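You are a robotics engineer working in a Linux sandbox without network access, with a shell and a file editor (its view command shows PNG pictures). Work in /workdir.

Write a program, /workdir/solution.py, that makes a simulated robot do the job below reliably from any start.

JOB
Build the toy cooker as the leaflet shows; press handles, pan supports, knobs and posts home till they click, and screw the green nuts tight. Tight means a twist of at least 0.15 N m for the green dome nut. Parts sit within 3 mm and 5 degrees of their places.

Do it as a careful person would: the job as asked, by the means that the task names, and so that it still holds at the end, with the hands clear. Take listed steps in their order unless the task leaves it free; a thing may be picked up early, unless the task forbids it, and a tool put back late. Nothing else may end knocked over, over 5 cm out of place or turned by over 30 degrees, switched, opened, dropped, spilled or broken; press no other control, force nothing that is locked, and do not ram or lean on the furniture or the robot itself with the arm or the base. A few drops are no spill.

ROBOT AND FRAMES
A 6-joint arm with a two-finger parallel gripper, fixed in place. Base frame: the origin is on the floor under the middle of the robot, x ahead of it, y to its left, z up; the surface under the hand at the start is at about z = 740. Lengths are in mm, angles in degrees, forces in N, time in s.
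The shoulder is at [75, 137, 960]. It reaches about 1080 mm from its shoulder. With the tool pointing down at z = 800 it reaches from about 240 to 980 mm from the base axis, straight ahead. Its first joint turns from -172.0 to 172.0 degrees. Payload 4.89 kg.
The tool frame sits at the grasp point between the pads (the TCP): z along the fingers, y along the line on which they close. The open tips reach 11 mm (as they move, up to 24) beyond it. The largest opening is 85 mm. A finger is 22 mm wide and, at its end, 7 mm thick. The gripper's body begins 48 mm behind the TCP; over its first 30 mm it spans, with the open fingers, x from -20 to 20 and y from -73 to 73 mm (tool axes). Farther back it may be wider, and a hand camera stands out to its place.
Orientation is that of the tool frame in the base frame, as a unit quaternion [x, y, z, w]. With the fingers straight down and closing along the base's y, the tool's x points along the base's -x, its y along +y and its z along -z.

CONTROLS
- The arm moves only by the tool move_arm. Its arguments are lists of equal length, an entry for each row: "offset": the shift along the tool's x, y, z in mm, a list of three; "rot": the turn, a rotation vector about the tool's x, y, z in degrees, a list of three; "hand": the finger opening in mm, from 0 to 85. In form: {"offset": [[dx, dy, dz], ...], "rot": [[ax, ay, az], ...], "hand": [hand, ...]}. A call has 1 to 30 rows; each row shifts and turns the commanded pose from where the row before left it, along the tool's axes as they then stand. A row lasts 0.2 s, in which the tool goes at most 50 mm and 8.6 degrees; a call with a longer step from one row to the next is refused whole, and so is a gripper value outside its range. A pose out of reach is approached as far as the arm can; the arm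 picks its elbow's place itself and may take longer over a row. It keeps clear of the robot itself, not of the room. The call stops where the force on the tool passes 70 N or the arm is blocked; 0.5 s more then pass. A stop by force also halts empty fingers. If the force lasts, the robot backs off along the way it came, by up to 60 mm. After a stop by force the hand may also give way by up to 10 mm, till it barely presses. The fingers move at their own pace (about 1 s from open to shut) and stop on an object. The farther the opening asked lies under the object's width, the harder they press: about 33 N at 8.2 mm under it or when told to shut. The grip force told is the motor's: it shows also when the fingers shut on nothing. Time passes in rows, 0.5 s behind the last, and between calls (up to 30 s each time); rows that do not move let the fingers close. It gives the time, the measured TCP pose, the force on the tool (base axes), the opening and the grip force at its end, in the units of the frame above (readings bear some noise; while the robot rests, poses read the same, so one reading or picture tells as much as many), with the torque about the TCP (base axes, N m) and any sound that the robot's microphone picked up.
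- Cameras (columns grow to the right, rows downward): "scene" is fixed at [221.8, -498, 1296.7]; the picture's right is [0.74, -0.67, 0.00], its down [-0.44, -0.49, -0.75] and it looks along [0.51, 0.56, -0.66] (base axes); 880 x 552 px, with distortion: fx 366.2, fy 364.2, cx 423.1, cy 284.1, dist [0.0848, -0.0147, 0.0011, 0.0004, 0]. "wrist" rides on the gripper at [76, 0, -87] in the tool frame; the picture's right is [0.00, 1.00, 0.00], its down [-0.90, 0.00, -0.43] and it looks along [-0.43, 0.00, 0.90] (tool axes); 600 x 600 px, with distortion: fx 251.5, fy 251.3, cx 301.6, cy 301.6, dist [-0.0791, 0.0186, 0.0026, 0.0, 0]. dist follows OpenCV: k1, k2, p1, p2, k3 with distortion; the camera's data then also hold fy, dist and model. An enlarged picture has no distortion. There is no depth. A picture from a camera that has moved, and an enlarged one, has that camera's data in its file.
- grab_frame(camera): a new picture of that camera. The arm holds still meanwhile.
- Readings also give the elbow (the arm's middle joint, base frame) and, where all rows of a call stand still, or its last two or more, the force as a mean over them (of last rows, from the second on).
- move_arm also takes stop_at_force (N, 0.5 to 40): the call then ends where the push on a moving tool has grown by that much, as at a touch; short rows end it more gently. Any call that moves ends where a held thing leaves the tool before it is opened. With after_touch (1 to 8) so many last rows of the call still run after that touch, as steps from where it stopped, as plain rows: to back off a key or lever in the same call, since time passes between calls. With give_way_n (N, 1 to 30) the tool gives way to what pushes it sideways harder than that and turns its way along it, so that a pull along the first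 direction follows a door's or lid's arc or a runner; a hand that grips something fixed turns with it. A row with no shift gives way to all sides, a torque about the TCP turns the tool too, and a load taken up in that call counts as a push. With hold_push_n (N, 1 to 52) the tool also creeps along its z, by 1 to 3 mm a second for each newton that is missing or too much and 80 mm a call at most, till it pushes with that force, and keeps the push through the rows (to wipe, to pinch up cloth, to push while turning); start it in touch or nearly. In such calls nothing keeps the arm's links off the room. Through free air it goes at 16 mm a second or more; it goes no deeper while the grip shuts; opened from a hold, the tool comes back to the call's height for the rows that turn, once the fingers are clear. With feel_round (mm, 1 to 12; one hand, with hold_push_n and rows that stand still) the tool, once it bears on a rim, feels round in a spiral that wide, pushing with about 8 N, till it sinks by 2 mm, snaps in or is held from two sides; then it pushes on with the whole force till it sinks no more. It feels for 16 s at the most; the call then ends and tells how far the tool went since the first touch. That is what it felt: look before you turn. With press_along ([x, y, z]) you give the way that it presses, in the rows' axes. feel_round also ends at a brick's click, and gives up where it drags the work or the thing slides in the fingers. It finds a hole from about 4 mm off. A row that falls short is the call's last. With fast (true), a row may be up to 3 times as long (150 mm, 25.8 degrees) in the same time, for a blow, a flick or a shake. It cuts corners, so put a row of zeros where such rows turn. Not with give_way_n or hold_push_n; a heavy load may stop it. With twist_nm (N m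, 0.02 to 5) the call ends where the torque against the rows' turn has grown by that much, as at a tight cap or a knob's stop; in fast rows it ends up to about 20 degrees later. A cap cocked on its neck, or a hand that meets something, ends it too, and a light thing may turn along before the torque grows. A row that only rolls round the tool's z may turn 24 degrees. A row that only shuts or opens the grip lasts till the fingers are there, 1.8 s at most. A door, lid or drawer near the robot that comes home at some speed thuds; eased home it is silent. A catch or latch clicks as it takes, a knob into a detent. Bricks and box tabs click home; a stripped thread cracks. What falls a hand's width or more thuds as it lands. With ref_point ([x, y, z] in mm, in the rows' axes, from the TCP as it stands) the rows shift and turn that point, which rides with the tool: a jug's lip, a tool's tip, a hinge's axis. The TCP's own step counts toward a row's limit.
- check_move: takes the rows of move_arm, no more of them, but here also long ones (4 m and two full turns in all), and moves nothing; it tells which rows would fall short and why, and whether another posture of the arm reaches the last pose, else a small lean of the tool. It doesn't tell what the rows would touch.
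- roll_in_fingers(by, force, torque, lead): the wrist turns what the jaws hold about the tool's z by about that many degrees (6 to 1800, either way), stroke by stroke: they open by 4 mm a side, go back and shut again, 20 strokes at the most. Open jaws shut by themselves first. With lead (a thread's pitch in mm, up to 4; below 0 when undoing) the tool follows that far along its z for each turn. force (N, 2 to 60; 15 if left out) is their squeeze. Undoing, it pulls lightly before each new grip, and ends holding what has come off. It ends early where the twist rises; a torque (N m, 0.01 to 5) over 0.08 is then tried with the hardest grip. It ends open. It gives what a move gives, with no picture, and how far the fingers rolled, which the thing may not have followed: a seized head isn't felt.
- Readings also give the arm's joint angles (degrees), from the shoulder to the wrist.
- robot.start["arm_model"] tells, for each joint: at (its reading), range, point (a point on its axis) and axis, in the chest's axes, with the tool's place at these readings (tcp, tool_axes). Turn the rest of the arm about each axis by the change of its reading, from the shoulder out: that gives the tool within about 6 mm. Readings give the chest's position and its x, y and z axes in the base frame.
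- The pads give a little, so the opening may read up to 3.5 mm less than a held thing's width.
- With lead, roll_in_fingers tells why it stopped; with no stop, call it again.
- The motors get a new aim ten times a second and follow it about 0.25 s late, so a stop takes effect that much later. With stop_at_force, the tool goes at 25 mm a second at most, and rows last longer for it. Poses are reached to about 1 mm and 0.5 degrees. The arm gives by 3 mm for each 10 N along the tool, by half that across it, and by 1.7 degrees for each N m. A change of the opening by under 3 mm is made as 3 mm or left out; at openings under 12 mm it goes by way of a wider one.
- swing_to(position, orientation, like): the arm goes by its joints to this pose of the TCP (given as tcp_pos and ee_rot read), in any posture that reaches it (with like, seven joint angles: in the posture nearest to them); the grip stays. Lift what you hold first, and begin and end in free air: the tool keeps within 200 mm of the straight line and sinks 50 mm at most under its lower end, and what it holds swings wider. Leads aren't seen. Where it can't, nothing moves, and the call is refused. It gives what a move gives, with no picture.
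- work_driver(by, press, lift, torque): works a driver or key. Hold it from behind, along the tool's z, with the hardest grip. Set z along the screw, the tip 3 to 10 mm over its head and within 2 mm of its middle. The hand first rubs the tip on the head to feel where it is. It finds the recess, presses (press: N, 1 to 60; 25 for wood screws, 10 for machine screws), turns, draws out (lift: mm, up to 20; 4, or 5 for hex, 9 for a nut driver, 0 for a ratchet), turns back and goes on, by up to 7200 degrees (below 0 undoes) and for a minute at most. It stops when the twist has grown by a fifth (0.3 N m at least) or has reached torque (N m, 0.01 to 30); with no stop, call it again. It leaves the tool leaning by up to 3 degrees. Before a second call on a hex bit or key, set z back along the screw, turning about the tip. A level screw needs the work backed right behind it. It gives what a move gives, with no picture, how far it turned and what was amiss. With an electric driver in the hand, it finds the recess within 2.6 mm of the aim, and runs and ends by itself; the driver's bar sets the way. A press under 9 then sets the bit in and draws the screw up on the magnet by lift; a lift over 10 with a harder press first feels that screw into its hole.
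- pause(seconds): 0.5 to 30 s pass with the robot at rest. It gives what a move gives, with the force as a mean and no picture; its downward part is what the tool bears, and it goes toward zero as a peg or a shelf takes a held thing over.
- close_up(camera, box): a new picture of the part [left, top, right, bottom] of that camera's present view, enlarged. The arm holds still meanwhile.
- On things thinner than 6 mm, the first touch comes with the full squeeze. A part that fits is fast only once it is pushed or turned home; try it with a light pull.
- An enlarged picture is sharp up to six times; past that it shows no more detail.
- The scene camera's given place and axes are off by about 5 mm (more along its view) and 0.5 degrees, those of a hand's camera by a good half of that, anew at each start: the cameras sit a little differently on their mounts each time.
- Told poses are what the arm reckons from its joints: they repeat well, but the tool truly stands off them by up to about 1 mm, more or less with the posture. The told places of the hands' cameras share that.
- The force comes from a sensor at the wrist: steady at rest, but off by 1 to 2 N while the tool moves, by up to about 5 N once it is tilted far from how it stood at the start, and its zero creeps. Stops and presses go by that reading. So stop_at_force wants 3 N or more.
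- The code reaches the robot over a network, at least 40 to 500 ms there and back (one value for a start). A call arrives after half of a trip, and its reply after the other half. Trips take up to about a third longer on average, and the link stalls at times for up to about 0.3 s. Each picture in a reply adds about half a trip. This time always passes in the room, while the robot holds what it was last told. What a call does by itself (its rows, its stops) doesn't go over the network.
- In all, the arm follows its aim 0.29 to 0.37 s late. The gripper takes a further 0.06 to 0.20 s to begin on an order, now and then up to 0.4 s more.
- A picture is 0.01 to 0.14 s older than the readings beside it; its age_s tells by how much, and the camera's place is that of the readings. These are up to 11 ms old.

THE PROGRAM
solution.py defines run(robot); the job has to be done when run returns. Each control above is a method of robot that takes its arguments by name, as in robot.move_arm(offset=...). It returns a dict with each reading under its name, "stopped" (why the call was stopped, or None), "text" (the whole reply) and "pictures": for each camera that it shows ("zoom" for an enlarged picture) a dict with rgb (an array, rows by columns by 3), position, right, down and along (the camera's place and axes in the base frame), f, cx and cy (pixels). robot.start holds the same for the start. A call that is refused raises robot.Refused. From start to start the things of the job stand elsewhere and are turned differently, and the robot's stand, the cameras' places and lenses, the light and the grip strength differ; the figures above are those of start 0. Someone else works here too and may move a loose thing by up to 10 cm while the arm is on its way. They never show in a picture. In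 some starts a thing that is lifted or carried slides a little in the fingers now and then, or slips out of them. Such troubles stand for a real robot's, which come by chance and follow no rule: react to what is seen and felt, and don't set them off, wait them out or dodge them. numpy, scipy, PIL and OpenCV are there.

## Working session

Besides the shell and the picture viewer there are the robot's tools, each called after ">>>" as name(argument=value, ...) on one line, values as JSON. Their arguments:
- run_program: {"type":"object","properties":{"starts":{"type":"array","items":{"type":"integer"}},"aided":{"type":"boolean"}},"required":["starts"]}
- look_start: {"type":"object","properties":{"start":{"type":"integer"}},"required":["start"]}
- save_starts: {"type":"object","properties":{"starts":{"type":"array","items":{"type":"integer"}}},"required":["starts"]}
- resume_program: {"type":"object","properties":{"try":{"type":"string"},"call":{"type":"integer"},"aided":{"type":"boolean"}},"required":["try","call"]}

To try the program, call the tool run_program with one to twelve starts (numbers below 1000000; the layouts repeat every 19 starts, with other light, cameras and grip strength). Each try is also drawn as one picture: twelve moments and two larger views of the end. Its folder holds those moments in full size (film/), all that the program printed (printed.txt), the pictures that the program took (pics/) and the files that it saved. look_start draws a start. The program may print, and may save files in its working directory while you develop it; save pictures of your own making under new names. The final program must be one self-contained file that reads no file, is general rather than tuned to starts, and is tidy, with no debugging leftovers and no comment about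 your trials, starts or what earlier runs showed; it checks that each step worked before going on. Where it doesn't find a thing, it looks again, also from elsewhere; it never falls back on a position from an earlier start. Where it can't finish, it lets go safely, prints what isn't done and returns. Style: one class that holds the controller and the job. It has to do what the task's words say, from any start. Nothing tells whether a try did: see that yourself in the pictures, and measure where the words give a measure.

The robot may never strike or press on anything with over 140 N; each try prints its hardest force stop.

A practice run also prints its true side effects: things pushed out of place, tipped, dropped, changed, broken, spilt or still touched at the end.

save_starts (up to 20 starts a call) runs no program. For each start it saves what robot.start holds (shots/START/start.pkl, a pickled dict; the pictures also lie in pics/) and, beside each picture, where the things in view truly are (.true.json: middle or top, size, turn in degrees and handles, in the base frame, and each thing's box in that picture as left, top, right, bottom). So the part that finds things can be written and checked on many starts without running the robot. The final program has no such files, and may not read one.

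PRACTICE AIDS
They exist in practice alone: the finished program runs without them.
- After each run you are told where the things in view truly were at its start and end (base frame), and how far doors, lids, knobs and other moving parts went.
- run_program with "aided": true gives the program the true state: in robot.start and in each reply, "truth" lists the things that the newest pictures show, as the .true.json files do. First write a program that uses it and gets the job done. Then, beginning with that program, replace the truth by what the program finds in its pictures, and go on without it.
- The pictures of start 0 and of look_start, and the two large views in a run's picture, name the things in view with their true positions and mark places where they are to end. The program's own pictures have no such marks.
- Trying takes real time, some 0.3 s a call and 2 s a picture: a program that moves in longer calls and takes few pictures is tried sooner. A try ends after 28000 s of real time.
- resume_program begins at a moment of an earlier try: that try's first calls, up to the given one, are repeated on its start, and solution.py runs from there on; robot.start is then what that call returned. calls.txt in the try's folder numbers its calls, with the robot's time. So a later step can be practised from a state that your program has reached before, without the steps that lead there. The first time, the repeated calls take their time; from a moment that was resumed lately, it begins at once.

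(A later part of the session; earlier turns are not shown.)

```bash
cd /workdir; cat src/40_vision.py
```

```text
    # --------------------------------------------------------------------------------- pictures

    @staticmethod
    def told_camera(picture):
        T = pose(*picture["position"])
        axes = np.array([picture["right"], picture["down"], picture["along"]]).T
        T[:3, :3] = Rotation.from_matrix(axes).as_matrix()
        return T

    def view_of(self, picture):
        """A hand camera picture without distortion, with its colours against the table's."""
        rgb = np.asarray(picture["rgb"], np.float32)
        K = np.array([[picture["f"], 0, picture["cx"]],
                      [0, picture.get("fy", picture["f"]), picture["cy"]], [0, 0, 1]])
        if np.any(picture.get("dist", 0)):
            rgb = cv2.undistort(rgb, K, np.asarray(picture["dist"], float))
        rgb = cv2.GaussianBlur(rgb, (0, 0), 0.7)
        log = np.log(rgb + 12)
        tint = np.dstack([log[..., 0] - log[..., 1], log[..., 2] - log[..., 1], log.mean(2)])
        view = SimpleNamespace(rgb=rgb, tint=tint - self.table_colour, K=K, told=self.told_camera(picture),
                               opening=self.now["grip_width"], load=self.held)
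        self.mounts.append(inverse(self.tool()) @ view.told)
        first = self.mounts[0]
        self.mount = first @ twist(np.mean([untwist(inverse(first) @ M) for M in self.mounts], 0))
        return view

    def wide_view(self):
        return self.view_of(self.robot.grab_frame(camera="wrist")["pictures"]["wrist"])

    def close_view(self, points, margin):
        """An enlarged picture that holds these points and so many mm round them."""
        lens = self.lens
        local = carry(inverse(self.tool() @ self.mount @ self.mount_error), points)
        local[:, 2] = np.maximum(local[:, 2], 20)
        ray = np.clip(local[:, :2] / local[:, 2:], -1.4, 1.4)
        r2 = (ray ** 2).sum(1, keepdims=True)
        uv = ray * (1 + lens["dist"][0] * r2 + lens["dist"][1] * r2 ** 2) * lens["f"]
        uv += lens["cx"], lens["cy"]
        pad, size = margin * lens["f"] / local[:, 2:], lens["rgb"].shape[0]
        low, high = np.clip((uv - pad).min(0), 0, size), np.clip((uv + pad).max(0), 0, size)
        side = int(np.clip((high - low).max(), size / 6, size))
        if side > 0.85 * size:
            return self.wide_view()
        left, top = np.clip((low + high - side) / 2, 0, size - side).astype(int).tolist()
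        reply = self.robot.close_up(camera="wrist", box=[left, top, left + side, top + side])
        return self.view_of(reply["pictures"]["zoom"])

    def camera(self, view):
        return view.told @ self.mount_error

    def tool_in(self, view):
        return view.told @ inverse(self.mount)

    def project(self, view, points):
        local = carry(inverse(self.camera(view)), points)
        return (local @ view.K.T)[..., :2] / np.maximum(local[..., 2:], 5)

    def silhouette(self, view, T, shape, shrink=1):
        """The pixels that a shape fills, in a picture made smaller by a factor."""
        mask = np.zeros(np.array(view.rgb.shape[:2]) // shrink, np.uint8)
        to_camera = inverse(self.camera(view)) @ T
        for solid in shape:
            local = carry(to_camera, solid.corners)
            local = local[local[:, 2] > 5]
            if len(local) > 2:
                uv = (local @ view.K.T)[:, :2] / local[:, 2:] / shrink
                cv2.fillConvexPoly(mask, cv2.convexHull(np.round(uv * 4).astype(np.int32)), 1, shift=2)
        return mask

    def cover(self, view, bodies=(), load=True):
        """The pixels that the hand, its load and these (pose, shape) pairs may fill."""
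        tool = self.tool_in(view)
        bodies = [(tool, hand_shape(view.opening)[:6]), *bodies]
        if load and view.load:
            bodies.append((tool @ view.load.pose, KINDS[view.load.name].shape))
        mask = np.max([self.silhouette(view, T, shape) for T, shape in bodies], axis=0)
        grow = 2 * int(view.K[0, 0] / 250 + 1) + 1
        return cv2.dilate(mask, np.ones((grow, grow), np.uint8)) > 0

    def maskers(self, paint, z, ignore=()):
        """The known solids that may hide something at the level z, or be taken for its paint."""
        alike = ("white", "steel") if paint in ("white", "steel") else (paint,)
        return [(t.pose, [s for s in bulk(t.name) if s.paint in alike or t.name == "panel"
                          or carry(t.pose, s.corners)[:, 2].max() > z]) for t in self.others(*ignore)]

    def hidden(self, eye, points, ignore=()):
        """Which of the points the known things hide from an eye."""
        ray = eye - points
        starts = points + 2.5 * ray / np.linalg.norm(ray, axis=1, keepdims=True)
        hidden = np.zeros(len(points), bool)
        for thing in self.others(*ignore):
            heights = carry(inverse(thing.pose), np.r_[[eye], starts]) @ self.FACES.T
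            faces = self.faces(thing.name) + 1
            faces = faces[~(heights.min(0) > faces).any(1)]
            rise = (heights[0] - heights[1:])[:, None] + 1e-9
            t = (faces - heights[1:, None]) / rise
            enter = np.where(rise < 0, t, 0).max(2, initial=0)
            hidden |= (enter < np.where(rise > 0, t, 1).min(2, initial=1)).any(1)
        return hidden

    @staticmethod
    def painted(view, paint):
        return PAINTS[paint][0](*np.moveaxis(view.tint, 2, 0))

    # -------------------------------------------------------------- finding things, to a few mm

    def plan_view(self, views, paint, z, corner, size, step, hidden=()):
        """A map of the level z from above: the share of the pictures that show a paint there."""
        x, y = np.meshgrid(*[corner[i] + step * np.arange(int(size[i] / step)) for i in (0, 1)])
        grid = np.dstack([x, y, np.full(x.shape, z)])
        total, weights = np.zeros(x.shape), np.full(x.shape, 1e-6)
        for view in views:
            uv = self.project(view, grid).astype(np.float32)
            layers = np.dstack([self.painted(view, paint), ~self.cover(view, hidden)]).astype(np.float32)
            seen = cv2.remap(layers, uv, None, cv2.INTER_LINEAR)
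            ray = grid - self.camera(view)[:3, 3]
            weight = seen[..., 1] * (ray[..., 2] ** 2 / (ray ** 2).sum(2)) ** 5
            total += weight * seen[..., 0]
            weights += weight
        return (total / weights).astype(np.float32)

    @staticmethod
    def template(name, T, step):
        """What a thing looks like on the map: plus where it is, minus round it."""
        shape = [s for s in KINDS[name].shape if not s.mark or s.mark * T[2, 2] > 0.5]
        if name == "leaflet":
            shape = solids("white", box(0, 40, -210, 210, 0, 0))
        band = 20 if name in ("body", "leaflet", "block") else 9
        flat = [carry(T, s.corners)[:, :2] / step for s in shape]
        half = (np.abs(np.concatenate(flat)).max(0) + band / step + 1).astype(int)
        layers = np.zeros((3, 2 * half[1] + 1, 2 * half[0] + 1), np.uint8)
        for solid, corners in zip(shape, flat):
            layer = 0 if solid.paint == KINDS[name].paint else 1 if solid.paint in ("hole", "any") else 2
            hull = cv2.convexHull(np.round((corners + half) * 8).astype(np.int32))
            cv2.fillConvexPoly(layers[layer], hull, 1, shift=3)
        own, holes, other = layers > 0
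        outside = ndimage.distance_transform_edt(~(own | other)) * step
        minus = holes | ((outside > band / 3) & (outside <= band))
        plus = own & ~holes
        if name == "leaflet":
            ahead = np.moveaxis(np.indices(own.shape)[::-1], 0, 2) - half
            minus &= ahead @ T[:2, 0] * step < 20
        return (plus / plus.sum() - minus / minus.sum()).astype(np.float32)

    def spot(self, views, name, rests, most, level=0.0, region=None, ignore=()):
        """The likeliest places of a kind of thing that lies in one of these ways, so high over the
        table: (score, pose) pairs."""
        what = KINDS[name]
        corner, size = region or self.table_region()
        step = 4.0 if what.span > 200 else 2.0
        top = carry(rests[0].pose, what.corners)[:, 2].max()
        z = self.table_z + level + {"body": 60, "leaflet": 0, "sink": 26}.get(name, 0.65 * top)
        chart = self.plan_view(views, what.paint, z, corner, size, step,
                               self.maskers(what.paint, self.table_z + level + 4, ignore))
        rows, columns = np.indices(chart.shape)
        spots = np.dstack([corner[0] + columns * step, corner[1] + rows * step, 0 * rows])
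        chart *= self.on_table(spots, -40 if name in ("body", "leaflet") else 8)
        options = []
        for rest in rests:
            turn = what.turn if abs(rest.pose[2, 2]) > 0.9 else 360
            yaws = np.arange(0, turn or 1, 3 if what.span > 200 else 7.5)
            if name == "leaflet":
                yaws = yaw_of(self.table.pose) + np.arange(-30, 31, 2)
            options += [pose(yaw=yaw) @ rest.pose for yaw in yaws]
        best, choice = np.full(chart.shape, -1, np.float32), np.zeros(chart.shape, int)
        for i, T in enumerate(options):
            score = cv2.filter2D(chart, -1, self.template(name, T, step), borderType=cv2.BORDER_CONSTANT)
            choice[score > best] = i
            best = np.maximum(best, score)
        best = cv2.GaussianBlur(best, (0, 0), 1.0)
        found = []
        while len(found) < most and best.max() > 0.15:
            row, column = np.unravel_index(best.argmax(), best.shape)
            place = pose(*spots[row, column, :2], self.table_z + level)
            found.append((float(best[row, column]), place @ options[choice[row, column]]))
            cv2.circle(best, (int(column), int(row)), int(max(0.6 * what.span, 25) / step), -1, -1)
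        return found

    # ------------------------------------------------- fitting outlines, to a fraction of a mm

    def outline(self, view, shape, T, cover, ignore):
        """Points on the visible outline of a shape: where they are on it, their pixels, the
        outward normals there and the numbers of their paints."""
        eye, to_camera = self.camera(view)[:3, 3], inverse(self.camera(view)) @ T
        height = carry(inverse(T), eye)[2]
        shape = [s for s in shape if s.mark * (height - s.corners[:, 2].mean()) >= 0]
        pixels = [self.project(view, carry(T, s.corners)).astype(np.float32) for s in shape]
        hulls = [cv2.convexHull(p, returnPoints=False)[:, 0] for p in pixels]
        sides = []
        for p, hull in zip(pixels, hulls):
            edge = p[np.roll(hull, -1)] - p[hull]
            length = np.linalg.norm(edge, axis=1) + 1e-6
            sides.append((p[hull], length, edge[:, ::-1] * [1, -1] / length[:, None]))
        found = [np.zeros((0, 8))]
        for k, (solid, hull, (_, length, normals)) in enumerate(zip(shape, hulls, sides)):
            run = np.r_[0, np.cumsum(length)]
            at = np.linspace(0, run[-1], int(np.clip(run[-1] / 4, 8, 500)), endpoint=False) + 0.3
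            i = np.clip(np.searchsorted(run, at) - 1, 0, len(hull) - 1)
            t = np.clip((at - run[i]) / length[i], 0, 1)[:, None]
            a, b = solid.corners[hull[i]], solid.corners[np.roll(hull, -1)[i]]
            depth = [np.maximum(carry(to_camera, c)[:, 2:], 5) for c in (a, b)]
            points = a + (b - a) * t * depth[0] / (t * depth[0] + (1 - t) * depth[1])
            uv = self.project(view, carry(T, points))
            keep = np.all((uv > 5) & (uv < np.array(cover.shape[::-1]) - 6), axis=1)
            keep[keep] = ~cover[uv[keep, 1].astype(int), uv[keep, 0].astype(int)]
            for m, (start, _, out) in enumerate(sides):
                if m != k and not solid.mark and not shape[m].mark:
                    beyond = (uv @ out.T - (start * out).sum(1)).max(1)
                    keep &= beyond > (0.5 if m < k else -0.5)
            paint = np.full(len(uv), list(PAINTS).index(solid.paint))
            found.append(np.c_[points, uv, normals[i], paint][keep])
        found = np.concatenate(found)
        found = found[~self.hidden(eye, carry(T, found[:, :3]), ignore)]
        return found[:, :3], found[:, 3:5], found[:, 5:7], found[:, 7].astype(int)

    @staticmethod
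    def edges(view, uv, normals, paints, reach):
        """How far along each normal the nearest fitting edge lies, and whether there is one.
        Where a thing is seen against its own colour, any sharp edge fits."""
        s, row = np.arange(-reach - 3, reach + 3.01, 0.5), np.arange(len(uv))
        xy = (uv[:, None] + normals[:, None] * s[None, :, None]).astype(np.float32)
        rgb, tint = (cv2.remap(image, xy, None, cv2.INTER_LINEAR, borderMode=cv2.BORDER_REPLICATE)
                     for image in (view.rgb, view.tint))
        slope = np.linalg.norm(ndimage.gaussian_filter1d(rgb, 1.5, axis=1, order=1), axis=2)
        colour = np.einsum("psc,pkc->psk", tint, CHANGES[paints])
        drop = -9 * ndimage.gaussian_filter1d(colour, 3, axis=1, order=1).min(2)
        alike = np.array([bears(*tint[:, -1].T) for bears, _ in PAINTS.values()])[paints, row]
        drop = np.where(alike[:, None] & (slope > 1.2), np.maximum(drop, 0.3), drop)
        strength = slope * np.clip(drop, 0, 0.6)
        peaks = (strength >= np.roll(strength, 1, 1)) & (strength >= np.roll(strength, -1, 1))
        k = np.argmax(strength * peaks * np.exp(-(s / reach) ** 2) * (abs(s) <= reach), axis=1)
        k = np.clip(k, 1, len(s) - 2)
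        a, b, c = strength[row, k - 1], strength[row, k], strength[row, k + 1]
        offset = s[k] + np.clip(0.25 * (a - c) / np.minimum(a - 2 * b + c, -1e-6), -0.5, 0.5)
        return offset, (abs(s[k]) <= reach) & (drop[row, k] > 0.15) & (slope[row, k] > 0.7)

    def fit(self, views, name, T, spread, reaches, ignore=(), axes=None):
        """Moves a thing till its outline lies on the pictures' edges. spread tells how far it may
        be off along and about the axes (0: not at all), reaches how far to look for edges. Gives
        the pose, the share of the outline that was found (in the level direction where it is
        least), and found less missed points as worth."""
        frame = shifted(np.eye(4), carry(T, KINDS[name].middle)) if axes is None else axes
        free = np.flatnonzero(spread)
        stiffness = np.r_[np.asarray(spread, float)[free], 0.15] ** -2
        local, v = inverse(frame) @ T, np.zeros(6)
        covers = [self.cover(view, load=axes is None) for view in views]
        for reach in np.repeat(reaches, 2):
            T = frame @ twist(v) @ local
            nudged = [frame @ twist(v + 0.01 * np.eye(6)[i]) @ local for i in free]
            rows = [np.zeros((0, len(free) + 4))]
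            for view, cover in zip(views, covers):
                points, uv, normals, paints = self.outline(view, KINDS[name].shape, T, cover, ignore)
                if len(points):
                    scale = view.K[0, 0] / np.median(carry(inverse(self.camera(view)) @ T, points)[:, 2])
                    pixels = np.clip(reach * scale, 2, 80)
                    offset, good = self.edges(view, uv, normals, paints, pixels)
                    slopes = [((self.project(view, carry(S, points)) - uv) * normals).sum(1) / 0.01
                              for S in nudged]
                    rows.append(np.column_stack([good, offset, np.full(len(uv), pixels), *slopes,
                                                 np.full(len(uv), scale)]))
            data = np.concatenate(rows)
            good, offset, pixels, J = data[:, 0] > 0, data[:, 1], data[:, 2], data[:, 3:]
            if good.sum() < 12:
                return SimpleNamespace(pose=T, share=0.0, worth=-len(good), points=len(good))
            change = np.zeros(len(stiffness))
            for _ in range(6):
                weight = 0.05 * good / (1 + ((offset - J @ change) / np.maximum(pixels / 4, 0.7)) ** 2) ** 2
                change = np.linalg.solve((J.T * weight) @ J + np.diag(stiffness),
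                                         (J.T * weight) @ offset - np.r_[v[free], 0] * stiffness)
            v[free] += change[:-1]
        found = good & (abs(offset - J @ change) < 0.7 * pixels)
        sway = J[:, :2] / J[:, -1:]
        shares = np.linalg.eigvals(np.linalg.solve(sway.T @ sway + 0.3 * np.eye(2), sway[found].T @ sway[found]))
        return SimpleNamespace(pose=frame @ twist(v) @ local, share=float(shares.real.min()),
                               worth=int(2 * found.sum() - len(found)), points=len(found))
```

```bash
cd /workdir; cat src/50_survey.py
```

```text
    # ----------------------------------------------------------------- what is known of the room

    def find(self, name):
        return next((thing for thing in self.things if thing.name == name), None)

    @staticmethod
    def thing(name, T, host=None, seat=None):
        """A thing at a pose, with the way in which it rests there. It moves with its host."""
        what = KINDS[name]
        poses = T @ what.twins
        level = poses[:, 2, :3] @ np.array([rest.pose[2, :3] for rest in what.rests]).T
        twin, rest = np.unravel_index(level.round(6).argmax(), level.shape)
        return SimpleNamespace(name=name, pose=poses[twin], rest=what.rests[rest], host=host,
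                               seat=seat, clicked=False, examined=False)

    @staticmethod
    def footing(thing):
        """The frame under a thing in which its grips are given."""
        return thing.pose @ inverse(thing.rest.pose)

    def riders(self, host):
        return [thing for thing in self.things if thing.host is host]

    def shift(self, thing, T):
        """Notes a new pose for a thing, and with it for those that it bears."""
        for rider in self.riders(thing):
            rider.pose = T @ inverse(thing.pose) @ rider.pose
        thing.pose = T

    def missing(self, name):
        return KINDS[name].count - sum(thing.name == name for thing in self.things)

    def on_table(self, points, margin):
        return np.all(abs(carry(inverse(self.table.pose), points)[..., :2])
                      < self.table.half - margin, axis=-1)

    def table_region(self):
        corners = carry(self.table.pose, slab(*(2 * self.table.half + 60), 0, 0))[:, :2]
        return corners.min(0), np.ptp(corners, axis=0)

    # ----------------------------------------------------------------------------------- survey

    def tour(self):
        """Pictures of the whole table from two rows of places high over it, other ones each time."""
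        shift = (0, 45, -45)[self.tours % 3]
        self.tours += 1
        self.opening, views = 85.0, []
        for x, y, lean in ((540, -400, 0), (540, -30, 0), (540, 340, 0),
                           (770, 330, 15), (770, -30, 10), (770, -400, 15)):
            self.travel(pose(x - abs(shift), y + shift, self.table_z + 330, pitch=-lean) @ DOWN)
            views.append(self.wide_view())
        return views

    def learn_table(self, views):
        """Takes the table's colour, the commonest ahead of the robot, and its outline."""
        x, y = np.meshgrid(np.arange(520, 940, 8.0), np.arange(-560, 480, 8.0))
        grid = np.c_[x.ravel(), y.ravel(), np.full(x.size, self.table_z)]
        tints = []
        for view in views:
            uv = self.project(view, grid).astype(int)
            uv = uv[np.all((uv >= 0) & (uv < view.rgb.shape[0]), axis=1)]
            tints.append(view.tint[uv[:, 1], uv[:, 0]][~self.cover(view)[uv[:, 1], uv[:, 0]]])
        tints = np.concatenate(tints)
        colour = np.median(tints, axis=0)
        for radius in (0.2, 0.15, 0.1, 0.1, 0.07, 0.07):
            colour = np.median(tints[np.linalg.norm((tints - colour)[:, :2], axis=1) < radius], axis=0)
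        self.table_colour = self.table_colour + colour.astype(np.float32)
        for view in views:
            view.tint = view.tint - colour.astype(np.float32)
        corner, step = np.array([150.0, -1000.0]), 6.0
        chart = self.plan_view(views, "table", self.table_z, corner, (1300, 2000), step)
        labels, _ = ndimage.label(ndimage.binary_opening(chart > 0.5, iterations=2))
        sizes = np.bincount(labels.ravel(), minlength=2)
        sizes[0] = 0
        if sizes.max() < 2000:
            raise Setback("the table is not in sight")
        rows, columns = np.nonzero(sizes[labels] > 0.15 * sizes.max())
        spots = corner + step * np.c_[columns, rows]
        middle, size, angle = cv2.minAreaRect(spots.astype(np.float32))
        turns = round(angle / 90)
        self.table = SimpleNamespace(pose=pose(*middle, self.table_z, angle - 90 * turns),
                                     half=np.roll(size, turns) / 2)

    def settle(self, thing, views, T):
        """Fits a thing that is level, and taken to be near T, to the pictures. What it bears
        counts toward the fit's worth."""
        self.shift(thing, T)
        fit = self.fit(views, thing.name, T, [8, 8, 0, 0, 0, 8], (8, 4, 2), [thing])
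        self.shift(thing, fit.pose)
        for rider in self.riders(thing):
            fit.worth += self.fit(views, rider.name, rider.pose, [1, 1, 0, 0, 0, 0], (2,), [rider]).worth
        return fit

    def locate(self, fixture, views, known=True):
        """Takes anew where the body, the leaflet or the rack stands."""
        name = fixture.name
        region = (fixture.pose[:2, 3] - 330, (660, 660)) if known else None
        spots = self.spot(views, name, [fixture.rest], 2, region=region,
                          ignore=[fixture, *self.riders(fixture)])
        starts = [fixture.pose] * known + [T @ pose(yaw=yaw) for score, T in spots if score > 0.8 * spots[0][0]
                                           for yaw in ((0,) if name == "leaflet" else (0, 180))]
        before = fixture.pose
        fits = [self.settle(fixture, views, T) for T in starts]
        self.debug("locate", name, [round(s, 2) for s, _ in spots], [(f.pose[:2, 3].round(1).tolist(), round(float(yaw_of(f.pose)), 1), round(f.share, 2), f.worth) for f in fits])
        best = max(fits, key=lambda fit: fit.worth, default=None)
        seen = best is not None and max([best.share] + [score for score, _ in spots]) > 0.3
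        self.shift(fixture, best.pose if seen else before)
        return seen

    def chart_fixtures(self, views):
        self.things = []
        for name in FIXTURES:
            fixture = self.thing(name, np.eye(4))
            self.things.append(fixture)
            if name == "block":
                self.things += [self.thing(part, place, fixture) for part, place in RACKED]
            if not self.locate(fixture, views, known=False):
                raise Setback(f"the {name} is not in sight")

    def chart_parts(self, views):
        """Adds the loose parts that lie on the table in their usual ways."""
        for name in LOOSE:
            rests = KINDS[name].rests[:2 if name == "spout" else 1]
            spots = self.spot(views, name, rests, KINDS[name].count + 2)
            found = []
            for score, T in spots:
                if score > max(0.4, 0.6 * spots[0][0]):
                    thing = self.thing(name, T)
                    found.append((score + self.settle(thing, views, thing.pose).share, thing))
            found.sort(key=lambda pair: -pair[0])
            self.debug(name, [round(s, 2) for s, _ in spots], [(t.pose[:2, 3].round().tolist(), round(yaw_of(t.pose)), round(m, 2)) for m, t in found])
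            self.things += [thing for merit, thing in found[:KINDS[name].count] if merit > 0.75]

    def circle_body(self):
        """Pictures of the body from all round."""
        body = self.find("body")
        heading = self.joints_for(self.raised(shifted(DOWN, body.pose[:3, 3]), body.pose[2, 3] + 150))[0]
        views = []
        for yaw, lean in zip(range(-150, 151, 60), (0, 22, -15, 22, -15, 0)):
            for share in (1, 0.5, 0):
                T = (pose(*body.pose[:3, 3], yaw=heading + yaw, pitch=180 + share * lean)
                     @ pose(x=-70, z=-150))
                if self.clearance(T, self.opening) > 30:
                    self.travel(T)
                    views.append(self.wide_view())
                    break
        return views

    def calibrate(self, views):
        """Finds how the hand camera sits on its mount: so that all pictures agree on the body."""
        body = self.find("body")
        marks = np.concatenate([slab(300 * k, 190 * k, 0, 0)[::2] for k in (0.3, 0.8)])
        guesses = []
        for view in views:
            spots = self.spot([view], "body", [body.rest], 1, region=(body.pose[:2, 3] - 240, (480, 480)),
                              ignore=[body])
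            T = spots[0][1] if spots else body.pose
            ray = T[:3, 3] - self.camera(view)[:3, 3]
            guesses.append([shifted(T, share * ray) for share in (0, -0.05, 0.05)])
        for reaches in ((8, 4, 2), (3, 1.5, 1.0)):
            fits = [max((self.fit([view], "body", T, [6, 6, 8, 1.5, 1.5, 2], reaches, [body]) for T in starts),
                        key=lambda fit: fit.share) for view, starts in zip(views, guesses)]
            seen = [(view, self.project(view, carry(fit.pose, marks)))
                    for view, fit in zip(views, fits) if fit.share > 0.6]
            self.debug("calibration shares", [round(f.share, 2) for f in fits])
            if len(seen) < 4:
                raise Setback("the body is not where it was seen")

            def misfit(v):
                self.mount_error = twist(v[:6])
                points = carry(pose(*v[6:]), marks)
                return np.concatenate([(self.project(view, points) - uv).ravel() / 0.3
                                       for view, uv in seen] + [v[:6] / [3, 3, 8, 0.5, 0.5, 0.5]])

            start = np.r_[untwist(self.mount_error), body.pose[:3, 3], yaw_of(body.pose)]
            answer = least_squares(misfit, start, loss="soft_l1", f_scale=2.0).x
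            scatter = 0.3 * np.std(misfit(answer)[:-6])
            self.debug("mount", answer.round(2), "rms px", round(scatter, 2))
            if scatter > 1.5:
                raise Setback("the pictures of the body disagree")
            body.pose = pose(*answer[6:])
            guesses = [[body.pose]] * len(views)
        self.table_z = body.pose[2, 3] - body.rest.pose[2, 3]

    def survey(self):
        """Finds the table and the large things, calibrates the camera, then finds the parts."""
        self.mount_error = np.eye(4)
        views = self.tour()
        self.learn_table(views)
        self.chart_fixtures(views)
        self.calibrate(self.circle_body())
        body = self.find("body").pose
        self.chart_fixtures(views)
        moved = apart(body, self.find("body").pose)[0] > 5
        self.find("body").pose = body
        self.chart_parts(views)
        self.surveyed, self.unsure = True, moved or any(map(self.missing, KINDS))

    # ------------------------------------------------------------- looking for what has strayed

    def shows(self, views, thing):
        """Whether the pictures show a thing's paint where it is thought to be."""
        what, painted, filled = KINDS[thing.name], 0, 1e-6
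        for view in views:
            inside = self.silhouette(view, thing.pose, [s for s in what.shape if s.paint == what.paint]) > 0
            inside &= ~self.cover(view, self.maskers(None, self.table_z + 40, [thing]))
            painted, filled = painted + self.painted(view, what.paint)[inside].sum(), filled + inside.sum()
        self.debug("shows", thing.name, round(painted / filled, 2), round(filled))
        return painted > 0.55 * filled

    def look_round(self, point, span):
        """Enlarged pictures, from sides far apart, of what lies round a point."""
        poses = [pose(*point, yaw=yaw, pitch=lean) @ DOWN @ pose(yaw=roll) @ pose(x=-15, z=-95 - 0.45 * span)
                 for lean, yaws in ((0, 1), (18, 8), (36, 8)) for yaw in range(0, 360, 360 // yaws)
                 for roll in range(0, 360, 60)]
        poses = [T for T in poses if self.clearance(T, self.opening) > 25]
        eyes = np.array([carry(T, self.mount[:3, 3]) for T in poses]).reshape(-1, 3)
        ways = (eyes - point) / np.linalg.norm(eyes - point, axis=1, keepdims=True)
        ball = point + 0.25 * span * np.r_[lathe([(1, 0)], sides=6), [UP]]
        merit = (np.array([-self.hidden(eye, ball).mean() for eye in eyes]) - (ways[:, 2] < 0.72)
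                 - np.array([abs(self.joints_for(T)[5]) for T in poses]) / 900)
        novelty, views = 2 * ways[:, 2], []
        for _ in range(min(4, len(poses))):
            best = np.argmax(merit + novelty)
            novelty = np.minimum(novelty, np.linalg.norm(ways - ways[best], axis=1))
            self.travel(poses[best])
            views.append(self.close_view([point], 0.6 * span + 22))
        return views

    def likely_poses(self, views, name, T):
        """The poses in which a thing would best fill the patches of its paint round the pose T."""
        what, shrink = KINDS[name], 5
        own = [s for s in what.shape if s.paint == what.paint]
        centre = self.cloud(own).mean(0)
        point, patches, rays = carry(T, centre), [], []
        for view in views:
            z = carry(T, what.corners)[:, 2].min() + 8 if what.paint == "wood" else np.inf
            free = ~self.cover(view, self.maskers(what.paint, z))[::shrink, ::shrink]
            labels, _ = ndimage.label(self.painted(view, what.paint)[::shrink, ::shrink] & free)
            near = self.silhouette(view, pose(*point), solids(None, *tube([0 * UP] * 2, what.span / 2 + 8)), shrink)
            sizes = np.bincount(labels[near > 0], minlength=2)[1:]
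            if sizes.max() > 40:
                patch = np.isin(labels, 1 + np.flatnonzero(sizes > 0.25 * sizes.max()))
                pixel = np.r_[shrink * np.argwhere(patch).mean(0)[::-1], 1]
                way = self.camera(view)[:3, :3] @ np.linalg.solve(view.K, pixel)
                rays.append((np.eye(3) - np.outer(way, way) / (way @ way), self.camera(view)[:3, 3]))
                patches.append((view, patch, free))
        if len(rays) < 2:
            return []
        point = np.linalg.solve(sum(P for P, _ in rays) + 1e-3 * np.eye(3),
                                sum(P @ eye for P, eye in rays) + 1e-3 * point)

        def overlap(S):
            fills = [(self.silhouette(view, S, own, shrink) > 0) & free for view, _, free in patches]
            return sum((fill & patch).sum() / (fill | patch).sum() for fill, (_, patch, _) in zip(fills, patches))

        def best(turns, most):
            poses = [shifted(S, point - carry(S, centre)) for S in turns]
            return sorted(poses, key=overlap, reverse=True)[:most]

        tumbled = [twist(np.r_[0, 0, 0, v]) for v in Rotation.random(240, random_state=0).as_rotvec(degrees=True)]
        return (best(tumbled, 3) + [S for rest in what.rests
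                                    for S in best([pose(yaw=yaw) @ rest.pose for yaw in range(0, 360, 10)], 2)])

    def slots(self, name):
        """The free places that are meant for a kind of thing: (host, place) pairs."""
        return [(host, place) for host, places in ((self.find("body"), STEPS), (self.find("block"), RACKED))
                for part, place in places if part == name
                and not any(t.seat is place or t.name == name and self.slip(t, host.pose @ place)[0] < 10
                            for t in self.things)]

    @staticmethod
    def slip(thing, T):
        """How far a thing is off a pose: sideways, upward and in angle."""
        poses = inverse(T) @ thing.pose @ KINDS[thing.name].twins
        off = poses[np.trace(poses, axis1=1, axis2=2).argmax()]
        return np.linalg.norm(off[:2, 3]), off[2, 3], apart(np.eye(4), off)[1]

    def examine(self, name, T):
        """Looks closely for a thing near the pose T, however it lies, and notes it if it is there."""
        what = KINDS[name]
        views = self.look_round(carry(T, what.middle), what.span)
        slots = [(host, place) for host, place in self.slots(name) if apart(host.pose @ place, T)[0] < 80]
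        starts = [T] + [host.pose @ place for host, place in slots] + self.likely_poses(views, name, T)
        fits = [self.fit(views, name, S, [5, 5, 5, 12, 12, 12], (6, 3, 1.5)) for S in starts]
        self.debug("examine", name, [(round(f.share, 2), f.worth, round(float(f.pose[2, 2]), 2)) for f in fits])
        best = max(fits, key=lambda fit: fit.worth)
        best = self.fit(views, name, best.pose, [2, 2, 2, 4, 4, 4], (2, 1))
        self.record("examine", views, name, T, best.pose)
        if best.share < 0.35:
            return False
        thing = self.thing(name, best.pose)
        base = self.footing(thing)
        for z in (self.table_z, self.find("body").pose[2, 3]):
            if base[2, 2] > 0.99 and abs(base[2, 3] - z) < 3:
                thing.pose = pose(*base[:2, 3], z, yaw_of(base)) @ thing.rest.pose
        cloud = carry(thing.pose, self.part_cloud(name))
        for host in (self.find("body"), self.find("block")):
            if cloud[:, 2].min() > self.table_z + 3 and self.gap(cloud, host).min() < 15:
                thing.host = host
        for host, place in slots:
            aside, height, angle = self.slip(thing, host.pose @ place)
            if host.name == "body" and aside < 2.5 and angle < 5 and height < (7 if name == "nut" else 3):
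                thing.host, thing.seat = host, place
        thing.examined = True
        self.debug("found", name, thing.pose[:3, 3], "rest", [r is thing.rest for r in what.rests].index(True), "tilt", np.degrees(np.arccos(min(base[2, 2], 1))).round(1), "z", round(base[2, 3] - self.table_z, 1), "share", round(best.share, 2), thing.host and thing.host.name, thing.seat is not None)
        self.things.append(thing)
        return True

    def seek(self, name, views):
        """Examines the places where the pictures show something like a thing that is missing,
        and the one where it was last."""
        what, body = KINDS[name], self.find("body")
        spots = self.spot(views, name, what.rests[::-1], 3)
        spots += [(score, T) for score, T in
                  self.spot(views, name, what.rests[::-1], 2, body.pose[2, 3] - self.table_z,
                            (body.pose[:2, 3] - 220, (440, 440))) if self.gap(T[None, :3, 3], body)[0] < 25]
        if self.lost and self.lost.name == name:
            spots.append((0.5, self.lost.pose))
        spots += [(0.2, host.pose @ place) for host, place in self.slots(name) if what.paint == "wood"]
        spots.sort(key=lambda pair: -pair[0])
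        self.debug("seek", name, [(round(s, 2), T[:3, 3].round().tolist()) for s, T in spots])
        return any(self.examine(name, T) for _, T in spots[:4])

    def take_stock(self):
        """Looks whether everything is where it is thought to be, and seeks what is not."""
        views = self.tour()
        for name in FIXTURES:
            if not self.locate(self.find(name), views) and name == "body":
                raise Setback("the body is not in sight")
        self.things = [t for t in self.things if t.name in FIXTURES or t.host or t.name == "panel"
                       or self.shows(views, t)]
        for name in KINDS:
            while self.missing(name) and self.seek(name, views):
                pass
        self.lost, self.unsure = None, False
```

```bash
cd /workdir; cat src/60_plan.py src/70_hands.py
```

```text
    # --------------------------------------------------------------------------------- planning

    def lookout(self, thing, T):
        """The pose back from a grip at which the finger tips are clear over the thing."""
        top = carry(thing.pose, self.part_cloud(thing.name))[:, 2].max()
        return T @ pose(z=-max(55, (top + 40 - T[2, 3]) / max(-T[2, 2], 0.4)))

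    def room_along(self, poses, opening, ignore=()):
        room = np.inf
        for T in poses:
            if room > 0:
                room = min(room, self.clearance(T, opening, ignore, close=True))
        return room

    def room_to_take(self, thing, hold, ignore=()):
        T = self.footing(thing) @ hold.approach
        room = self.room_along((T, self.lookout(thing, T), shifted(T, 30 * UP)), hold.ajar, [thing, *ignore])
        if room > 0 and hold.skew:
            own = self.gap(carry(T, self.hand_cloud(hold.ajar)), thing).min()
            room = room if own > 3 else min(room, own)
        return room

    def best_seat(self, name, seat, load, ajar):
        """Of the turns that give the same seat, the one with most room for the hand, which
        bears the part at the pose load; and that room."""
        what, body = KINDS[name], self.find("body")
        best, best_room, best_score = None, -np.inf, -np.inf
        for yaw in range(0, 360, what.turn or 15):
            place = seat @ pose(yaw=yaw)
            T = body.pose @ place @ inverse(load)
            room = self.room_along((T, shifted(T, (what.entry + 25) * UP), T @ pose(z=-28)), ajar)
            if room > 0:
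                score = min(room, 15) - abs(self.joints_for(T)[5]) / 60
                if score > best_score:
                    best, best_room, best_score = place, room, score
        return best, best_room

    def seat_grips(self, name, rest, seat, need, dearest):
        """The grips with which a part that rests so can be brought to its seat."""
        rooms, good = {}, []
        for hold in () if rest.tips else rest.holds:
            if hold.cost > dearest or hold.skew or (name == "nut" and hold.lean):
                continue
            key = (hold.width, hold.lean, hold.cost if KINDS[name].turn < 180 else id(hold))
            if key not in rooms:
                rooms[key] = self.best_seat(name, seat, inverse(hold.pose) @ rest.pose, hold.ajar)[1]
            if rooms[key] >= need:
                good.append(hold)
        return good

    def best_grip(self, thing, holds, need, ignore=()):
        """Of these grips, the plainest and roomiest that the thing's place allows, or None."""
        best, best_score = None, -np.inf
        for hold in sorted(holds, key=lambda h: h.cost):
            if 6 - hold.cost <= best_score:
                break
            room = self.room_to_take(thing, hold, ignore)
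            if room >= need:
                roll = self.joints_for(self.footing(thing) @ hold.approach)[5]
                score = min(room, 24) / 4 - hold.cost - abs(roll) / 200
                if score > best_score:
                    best, best_score = hold, score
        return best

    def layby(self, thing, hold, tip, serving):
        """A pose on the free table into which a grip can lay a thing, turned over if tip is set,
        and in which it can be taken in one of the grips that serving gives for its new rest."""
        load = inverse(hold.pose) @ thing.rest.pose
        turned = hold.pose @ pose(pitch=-90 * np.sign(hold.lean) * tip) @ load
        laid = self.thing(thing.name, turned)
        stance, holds = inverse(self.footing(laid)) @ turned, serving(laid.rest)
        x, y = np.meshgrid(np.arange(350, 900, 25.0), np.arange(-700, 700, 25.0))
        spots = np.c_[x.ravel(), y.ravel(), np.full(x.size, self.table_z + 5)]
        reach = np.linalg.norm((spots - self.shoulder)[:, :2], axis=1)
        spots = spots[self.on_table(spots, 70) & (reach > 420) & (reach < 830)]
        worth = self.distance(spots, [thing]) - np.linalg.norm(spots - thing.pose[:3, 3], axis=1) / 30
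        yaws = yaw_of(self.footing(thing)) + hold.skew + np.array(sorted(range(-180, 180, 20), key=abs))
        for _ in range(16 if holds else 0):
            spot = spots[worth.argmax()]
            worth[np.linalg.norm(spots - spot, axis=1) < 70] = -np.inf
            for yaw in yaws:
                T = pose(*spot[:2], self.table_z, yaw) @ stance
                cloud, tool = carry(T, self.part_cloud(thing.name)), T @ inverse(load)
                if (self.on_table(cloud, 30).all() and self.distance(cloud, [thing]).min() > 20
                        and self.room_along((tool, tool @ pose(z=-60), shifted(tool, 30 * UP)),
                                            hold.ajar, [thing]) > 10
                        and self.best_grip(self.thing(thing.name, T), holds, 12, [thing])):
                    return T
        return None

    def plan(self, thing, seat):
        """A grip for a part, and where to lay it down first if no grip serves both its place
        and its seat; None if there is no way."""
        standing = thing.name in ("post", "panel") and thing.rest is KINDS[thing.name].rests[0]
        for need, dearest in ((5.0, 5), (1.5, 25)):
            def serving(rest):
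                return rest.tips or self.seat_grips(thing.name, rest, seat, need / 2, dearest)

            hold = self.best_grip(thing, serving(thing.rest), need)
            if hold and not thing.rest.tips:
                return SimpleNamespace(thing=thing, hold=hold, layby=None)
            layby = self.layby(thing, hold, True, serving) if hold else None
            if layby is None and not standing:
                hold = self.best_grip(thing, thing.rest.holds, need)
                layby = self.layby(thing, hold, False, serving) if hold else None
            if layby is not None:
                return SimpleNamespace(thing=thing, hold=hold, layby=layby)
        return None

    # ---------------------------------------------------------------------------------- looking

    def look_at(self, thing):
        """Takes a thing's place anew from close by. If it is not there, it is given up for lost."""
        view = self.close_view(carry(thing.pose, self.part_cloud(thing.name)), 18)
        fit = max((self.fit([view], thing.name, shifted(thing.pose, shift), [4, 4, 0, 0, 0, 5],
                            (5, 2.5, 1.2, 0.8), [thing]) for shift in [0 * UP, *lathe([(6, 0)], sides=6)]),
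                  key=lambda fit: fit.worth + fit.share * fit.points)
        self.debug("look", thing.name, untwist(inverse(self.footing(thing)) @ fit.pose @ inverse(thing.rest.pose)), "share %.2f" % fit.share)
        self.record("look", [view], thing.name, thing.pose, fit.pose)
        if fit.share > 0.35:
            thing.pose = fit.pose
        elif not thing.examined:
            self.give_up(thing, "is not where it was")
        thing.examined = False

    def give_up(self, thing, why):
        self.things, self.lost = self.others(thing), thing
        raise Setback(f"the {thing.name} {why}")

    def look_at_load(self):
        """Takes anew how the load lies in the fingers: about as it was or, if it clearly fits
        better so, slid or swung between the pads."""
        held = self.held
        view = self.close_view(carry(self.tool() @ held.pose, self.part_cloud(held.name)), 14)
        tool = self.tool_in(view)
        T = tool @ held.pose
        lean = np.degrees(np.arctan2(-tool[2, 0], -tool[2, 2]))
        pads = tool @ pose(z=finger_tip(held.hold.width) - 6, pitch=lean)
        sway = [3, 3, 3] if held.name == "spout" else [0.7, 1.5, 1.5]
        swing = 4.0 if KINDS[held.name].span > 45 else 0.7
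        fit = self.fit([view], held.name, T, [1.5, 1, 1.5, *sway], (3, 1.5, 0.7), axes=pads)
        slid = max((self.fit([view], held.name, pads @ pose(z=z, pitch=turn * swing) @ inverse(pads) @ T,
                             [3, 1, 4, sway[0], swing, sway[2]], (5, 2.5, 1.2, 0.7), axes=pads)
                    for z, turn in ((0, 0), (5, 0), (10, 0), (15, 0), (-5, 0), (3, 3), (3, -3))),
                   key=lambda fit: fit.worth)
        self.debug("load", held.name, *[(untwist(inverse(pads) @ f.pose @ inverse(T) @ pads).round(1), round(f.share, 2), f.worth, f.points) for f in (fit, slid)])
        if slid.worth > fit.worth + 0.2 * fit.points:
            fit = slid
        self.record("load", [view], held.name, T, fit.pose)
        if fit.share > 0.25:
            held.pose = inverse(tool) @ fit.pose

    def look_at_body(self):
        """Takes the body's place anew, as the hand's camera sees it from here; tells how much of
        its outline is where it should be."""
        body, view = self.find("body"), self.wide_view()
        fit = self.fit([view], "body", body.pose, [2, 2, 1, 0, 0, 0.7], (3, 1.5, 0.8), [body])
        self.debug("body", untwist(inverse(body.pose) @ fit.pose), "share %.2f" % fit.share)
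        self.record("body", [view], "body", body.pose, fit.pose)
        if fit.share > 0.25:
            self.shift(body, fit.pose)
        return fit.share

    def follow_body(self):
        """Finds the body again from higher up, with the load in hand."""
        body, start, views = self.find("body"), self.aim, []
        for yaw in (0, 70, -70):
            T = pose(*start[:3, 3], yaw=yaw) @ shifted(start, -start[:3, 3])
            T = self.raised(T, max(start[2, 3] + 40, body.pose[2, 3] + 150))
            if self.clearance(T, self.opening, load=True) > 10:
                self.travel(T)
                views.append(self.wide_view())
        if not self.locate(body, views or [self.wide_view()]):
            raise Setback("the body is not in sight")

    def sits(self, thing):
        """Whether pictures show a part in its seat. The panel has to be seen from the side."""
        what = KINDS[thing.name]
        views = (self.look_round(carry(thing.pose, what.middle), what.span) if thing.name == "panel"
                 else [self.close_view(carry(thing.pose, self.part_cloud(thing.name)), 10)])
        fit = self.fit(views, thing.name, thing.pose, [0.7, 0.7, 2, 2, 2, 2], (3, 1.5, 0.8), [thing])
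        aside, height, angle = self.slip(thing, fit.pose)
        self.debug("sits", thing.name, np.array([aside, height, angle]), "share %.2f" % fit.share, fit.worth, fit.points)
        self.record("built", views, thing.name, thing.pose, fit.pose)
        seen = fit.worth > 0 if thing.name == "panel" else fit.share > 0.3
        return seen and aside < 2.5 and height < (2.5 if thing.name == "nut" else 4) and angle < 4

    # --------------------------------------------------------------------------------- handling

    def take(self, thing, hold):
        """Picks a thing up and lifts it clear, unless a close look shows that there is no room."""
        self.opening = hold.ajar
        self.travel(self.lookout(thing, self.footing(thing) @ hold.approach))
        self.look_at(thing)
        if self.room_to_take(thing, hold) < 0:
            return
        T = self.footing(thing) @ hold.approach
        back = self.lookout(thing, T)
        self.move(back, still=1)
        if self.move(T, stop_at_force=8):
            self.debug("stopped short", untwist(inverse(self.tool()) @ T))
            self.move(back)
            self.give_up(thing, "is in the fingers' way")
        self.trim(T, within=1.2)
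        off = (inverse(self.tool()) @ T)[:3, 3] * [1, 0, 1]
        self.set_fingers(hold.width - 10)
        self.debug("grip", thing.name, "lean", hold.lean, "skew", hold.skew, "off", off, "width", self.now["grip_width"], "force", self.now["gripper_force"], self.now["wrist_force"])
        if not self.grips(hold) or self.now["grip_width"] > hold.width + 4:
            self.set_fingers(hold.ajar)
            self.move(back)
            self.give_up(thing, "did not come between the fingers as meant")
        self.things = self.others(thing)
        self.held = SimpleNamespace(name=thing.name, hold=hold, origin=thing,
                                    pose=pose(*off) @ inverse(hold.pose) @ thing.rest.pose)
        self.move(shifted(self.aim, 30 * UP), stop_at_force=25)

    def let_go(self, thing):
        """Opens the fingers on the load, which from now on is this thing."""
        held, self.held = self.held, None
        self.things.append(thing)
        self.set_fingers(held.hold.ajar)
        self.aim = self.tool()

    def leave(self, thing):
        """Draws the open hand back from a thing, then up."""
        back = self.aim @ pose(z=-40)
        up = self.raised(back, max(back[2, 3], self.lookout(thing, self.aim)[2, 3]))
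        self.send(self.line(self.aim, back, 15) + self.line(back, up, 25), still=3)

    def over(self, T, height):
        """The tool's pose that holds the load so high over the pose T."""
        return shifted(T, height * UP) @ inverse(self.held.pose)

    def height(self, T):
        return (self.tool() @ self.held.pose)[2, 3] - T[2, 3]

    def push(self, force, rows, **options):
        """Presses straight down."""
        down = -self.aim[2, :3]
        return self.send([], still=rows, hold_push_n=force, press_along=down.round(4).tolist(), **options)

    def lay_down(self, T, host=None):
        """Lays the load down at the pose T."""
        self.travel(self.over(T, 25))
        self.look_at_load()
        if host:
            self.lower(self.over(T, 18))
            self.trim(self.over(T, 18))
        else:
            self.move(self.over(T, self.height(T)))
        self.move(shifted(self.aim, -(self.height(T) + 4) * UP), step=3, stop_at_force=4)
        self.debug("laid", self.height(T), self.now["stopped"], self.now["wrist_force"])
        thing = self.thing(self.held.name, T, host)
        self.let_go(thing)
        self.leave(thing)

    def hover(self, seat):
        """Brings the load over its seat and looks at both; gives the pose that it is to take."""
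        held = self.held
        for tries in range(3):
            place, _ = self.best_seat(held.name, seat, held.pose, held.hold.ajar)
            if place is None:
                raise Setback(f"no room at the seat of the {held.name}")
            self.travel(self.over(self.find("body").pose @ place, KINDS[held.name].entry + 24))
            self.look_at_load()
            if self.look_at_body() > (0.25 if tries else 0.5):
                return self.find("body").pose @ place
            self.follow_body()
        raise Setback("the body is not where it was")

    def enter_small(self, T):
        """Lowers a small part into its seat, feeling round if it bears on the rim. A nut only
        goes as far as the start of its thread."""
        nut, entry = self.held.name == "nut", KINDS[self.held.name].entry
        inside = 6.7 if nut else 4.5
        self.lower(self.over(T, entry + 4))
        self.trim(self.over(T, entry + 4))
        self.status("above", T)
        self.move(shifted(self.aim, -(entry + 7) * UP), step=3, stop_at_force=4)
        self.status("down", T)
        if self.height(T) > inside:
            self.push(8, 5)
            self.status("pushed", T)
        if inside < self.height(T) < entry + 6:
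            if self.push(10, 3, feel_round=3.5) and nut:
                inside = entry
            self.status("felt", T)
        return self.height(T) < inside

    def enter_long(self, T):
        """Lowers a long part into its seat. It would swing in the fingers if an end caught, so it
        is never pushed on, but lifted, looked at and tried a little to the side."""
        entry = KINDS[self.held.name].entry
        for nudge in NUDGES:
            above = shifted(T, T[:3, :2] @ nudge)
            self.lower(self.over(above, entry + 3.5))
            self.trim(self.over(above, entry + 3.5), lever=130)
            self.status("above", T)
            torque = np.array(self.now["wrist_torque"])
            self.move(shifted(self.aim, -11 * UP), step=1.5, stop_at_force=3.5)
            self.status("down", T)
            if self.height(T) < entry - 5.5 and np.linalg.norm(self.now["wrist_torque"] - torque) < 0.3:
                self.move(shifted(self.aim, -(self.height(T) + 3) * UP), step=4, stop_at_force=6)
                self.status("further", T)
                if self.height(T) < 4.5:
                    return True
            self.move(shifted(self.aim, (entry + 12 - self.height(T)) * UP), step=10)
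            self.look_at_load()
        return False

    def put(self, seat):
        """Brings the load to its seat, sets it in and looks whether it sits."""
        name, what = self.held.name, KINDS[self.held.name]
        T = self.hover(seat)
        clicks = self.clicks
        if not (self.enter_long(T) if what.span > 200 else self.enter_small(T)):
            self.move(shifted(self.aim, (what.entry + 24 - self.height(T)) * UP), step=10)
            raise Setback(f"the {name} did not go into its seat")
        self.push(14 if what.clicks else 4 if name == "nut" else 8, 5)
        self.status("pressed", T)
        self.push(2, 4)
        thing = self.thing(name, T, self.find("body"), seat)
        self.let_go(thing)
        if name != "nut":
            self.leave(thing)
            thing.clicked = self.clicks > clicks
            if not self.sits(thing):
                self.give_up(thing, "does not sit as it should")
        return thing

    def press_home(self, thing):
        """Presses on a part's top with the shut fingers till it clicks."""
        top = carry(thing.pose, KINDS[thing.name].corners)[:, 2].max()
        poses = [pose(*thing.pose[:2, 3], top + finger_tip(0), yaw_of(self.aim) + 180 + yaw) @ DOWN
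                 for yaw in sorted(range(-180, 180, 30), key=abs)]
        T = max(poses, key=lambda T: min(self.clearance(T, 0, [thing], close=True), 10))
        self.set_fingers(0)
        self.travel(shifted(T, 14 * UP))
        self.move(shifted(T, -3 * UP), step=3, stop_at_force=6)
        clicks = self.clicks
        for force in (20, 35, 50):
            if self.clicks == clicks:
                self.push(force, 5)
                self.debug("top press", force, self.tool()[2, 3] - T[2, 3], self.now["wrist_force"], self.clicks - clicks)
        self.push(2, 4)
        height = self.tool()[2, 3] - T[2, 3]
        self.move(shifted(self.aim, 40 * UP))
        if self.clicks == clicks and abs(height) > 2:
            self.give_up(thing, "did not click home")

    def screw(self, nut):
        """Screws a nut down on its stud till it is tight."""
        body, hold = self.find("body"), grip(2 * DOME[0][0], 6.5, 0)
        self.opening = hold.ajar
        home = nut.examined and self.slip(nut, body.pose @ nut.seat)[1] < 2
        if apart(self.aim, nut.pose)[0] > 45:
            place, _ = self.best_seat("nut", nut.seat, inverse(hold.pose), hold.ajar)
            if place is None:
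                raise Setback("no room at the nut")
            self.travel(shifted(body.pose @ place @ hold.pose, 50 * UP))
            if self.look_at_body() < 0.25:
                raise Setback("the body is not where it was")
        nut.pose = body.pose @ nut.seat
        T = pose(*nut.pose[:3, 3], yaw_of(self.aim) + 180) @ hold.pose
        for _ in range(6):
            self.lower(T)
            self.trim(T, within=0.7)
            self.call("roll_in_fingers", by=1800, force=20, torque=0.25, lead=1.0)
            self.aim = self.tool()
            self.debug("rolled", {k: v for k, v in self.now.items() if k in ("stopped", "tcp_pos", "grip_width")}, self.now["text"].split("fingers rolled")[-1][:22].split())
            if self.now["stopped"]:
                break
        tight = "torque asked" in (self.now["stopped"] or "")
        self.leave(nut)
        if not (tight and (home or self.sits(nut))):
            self.give_up(nut, "is not screwed home")
```

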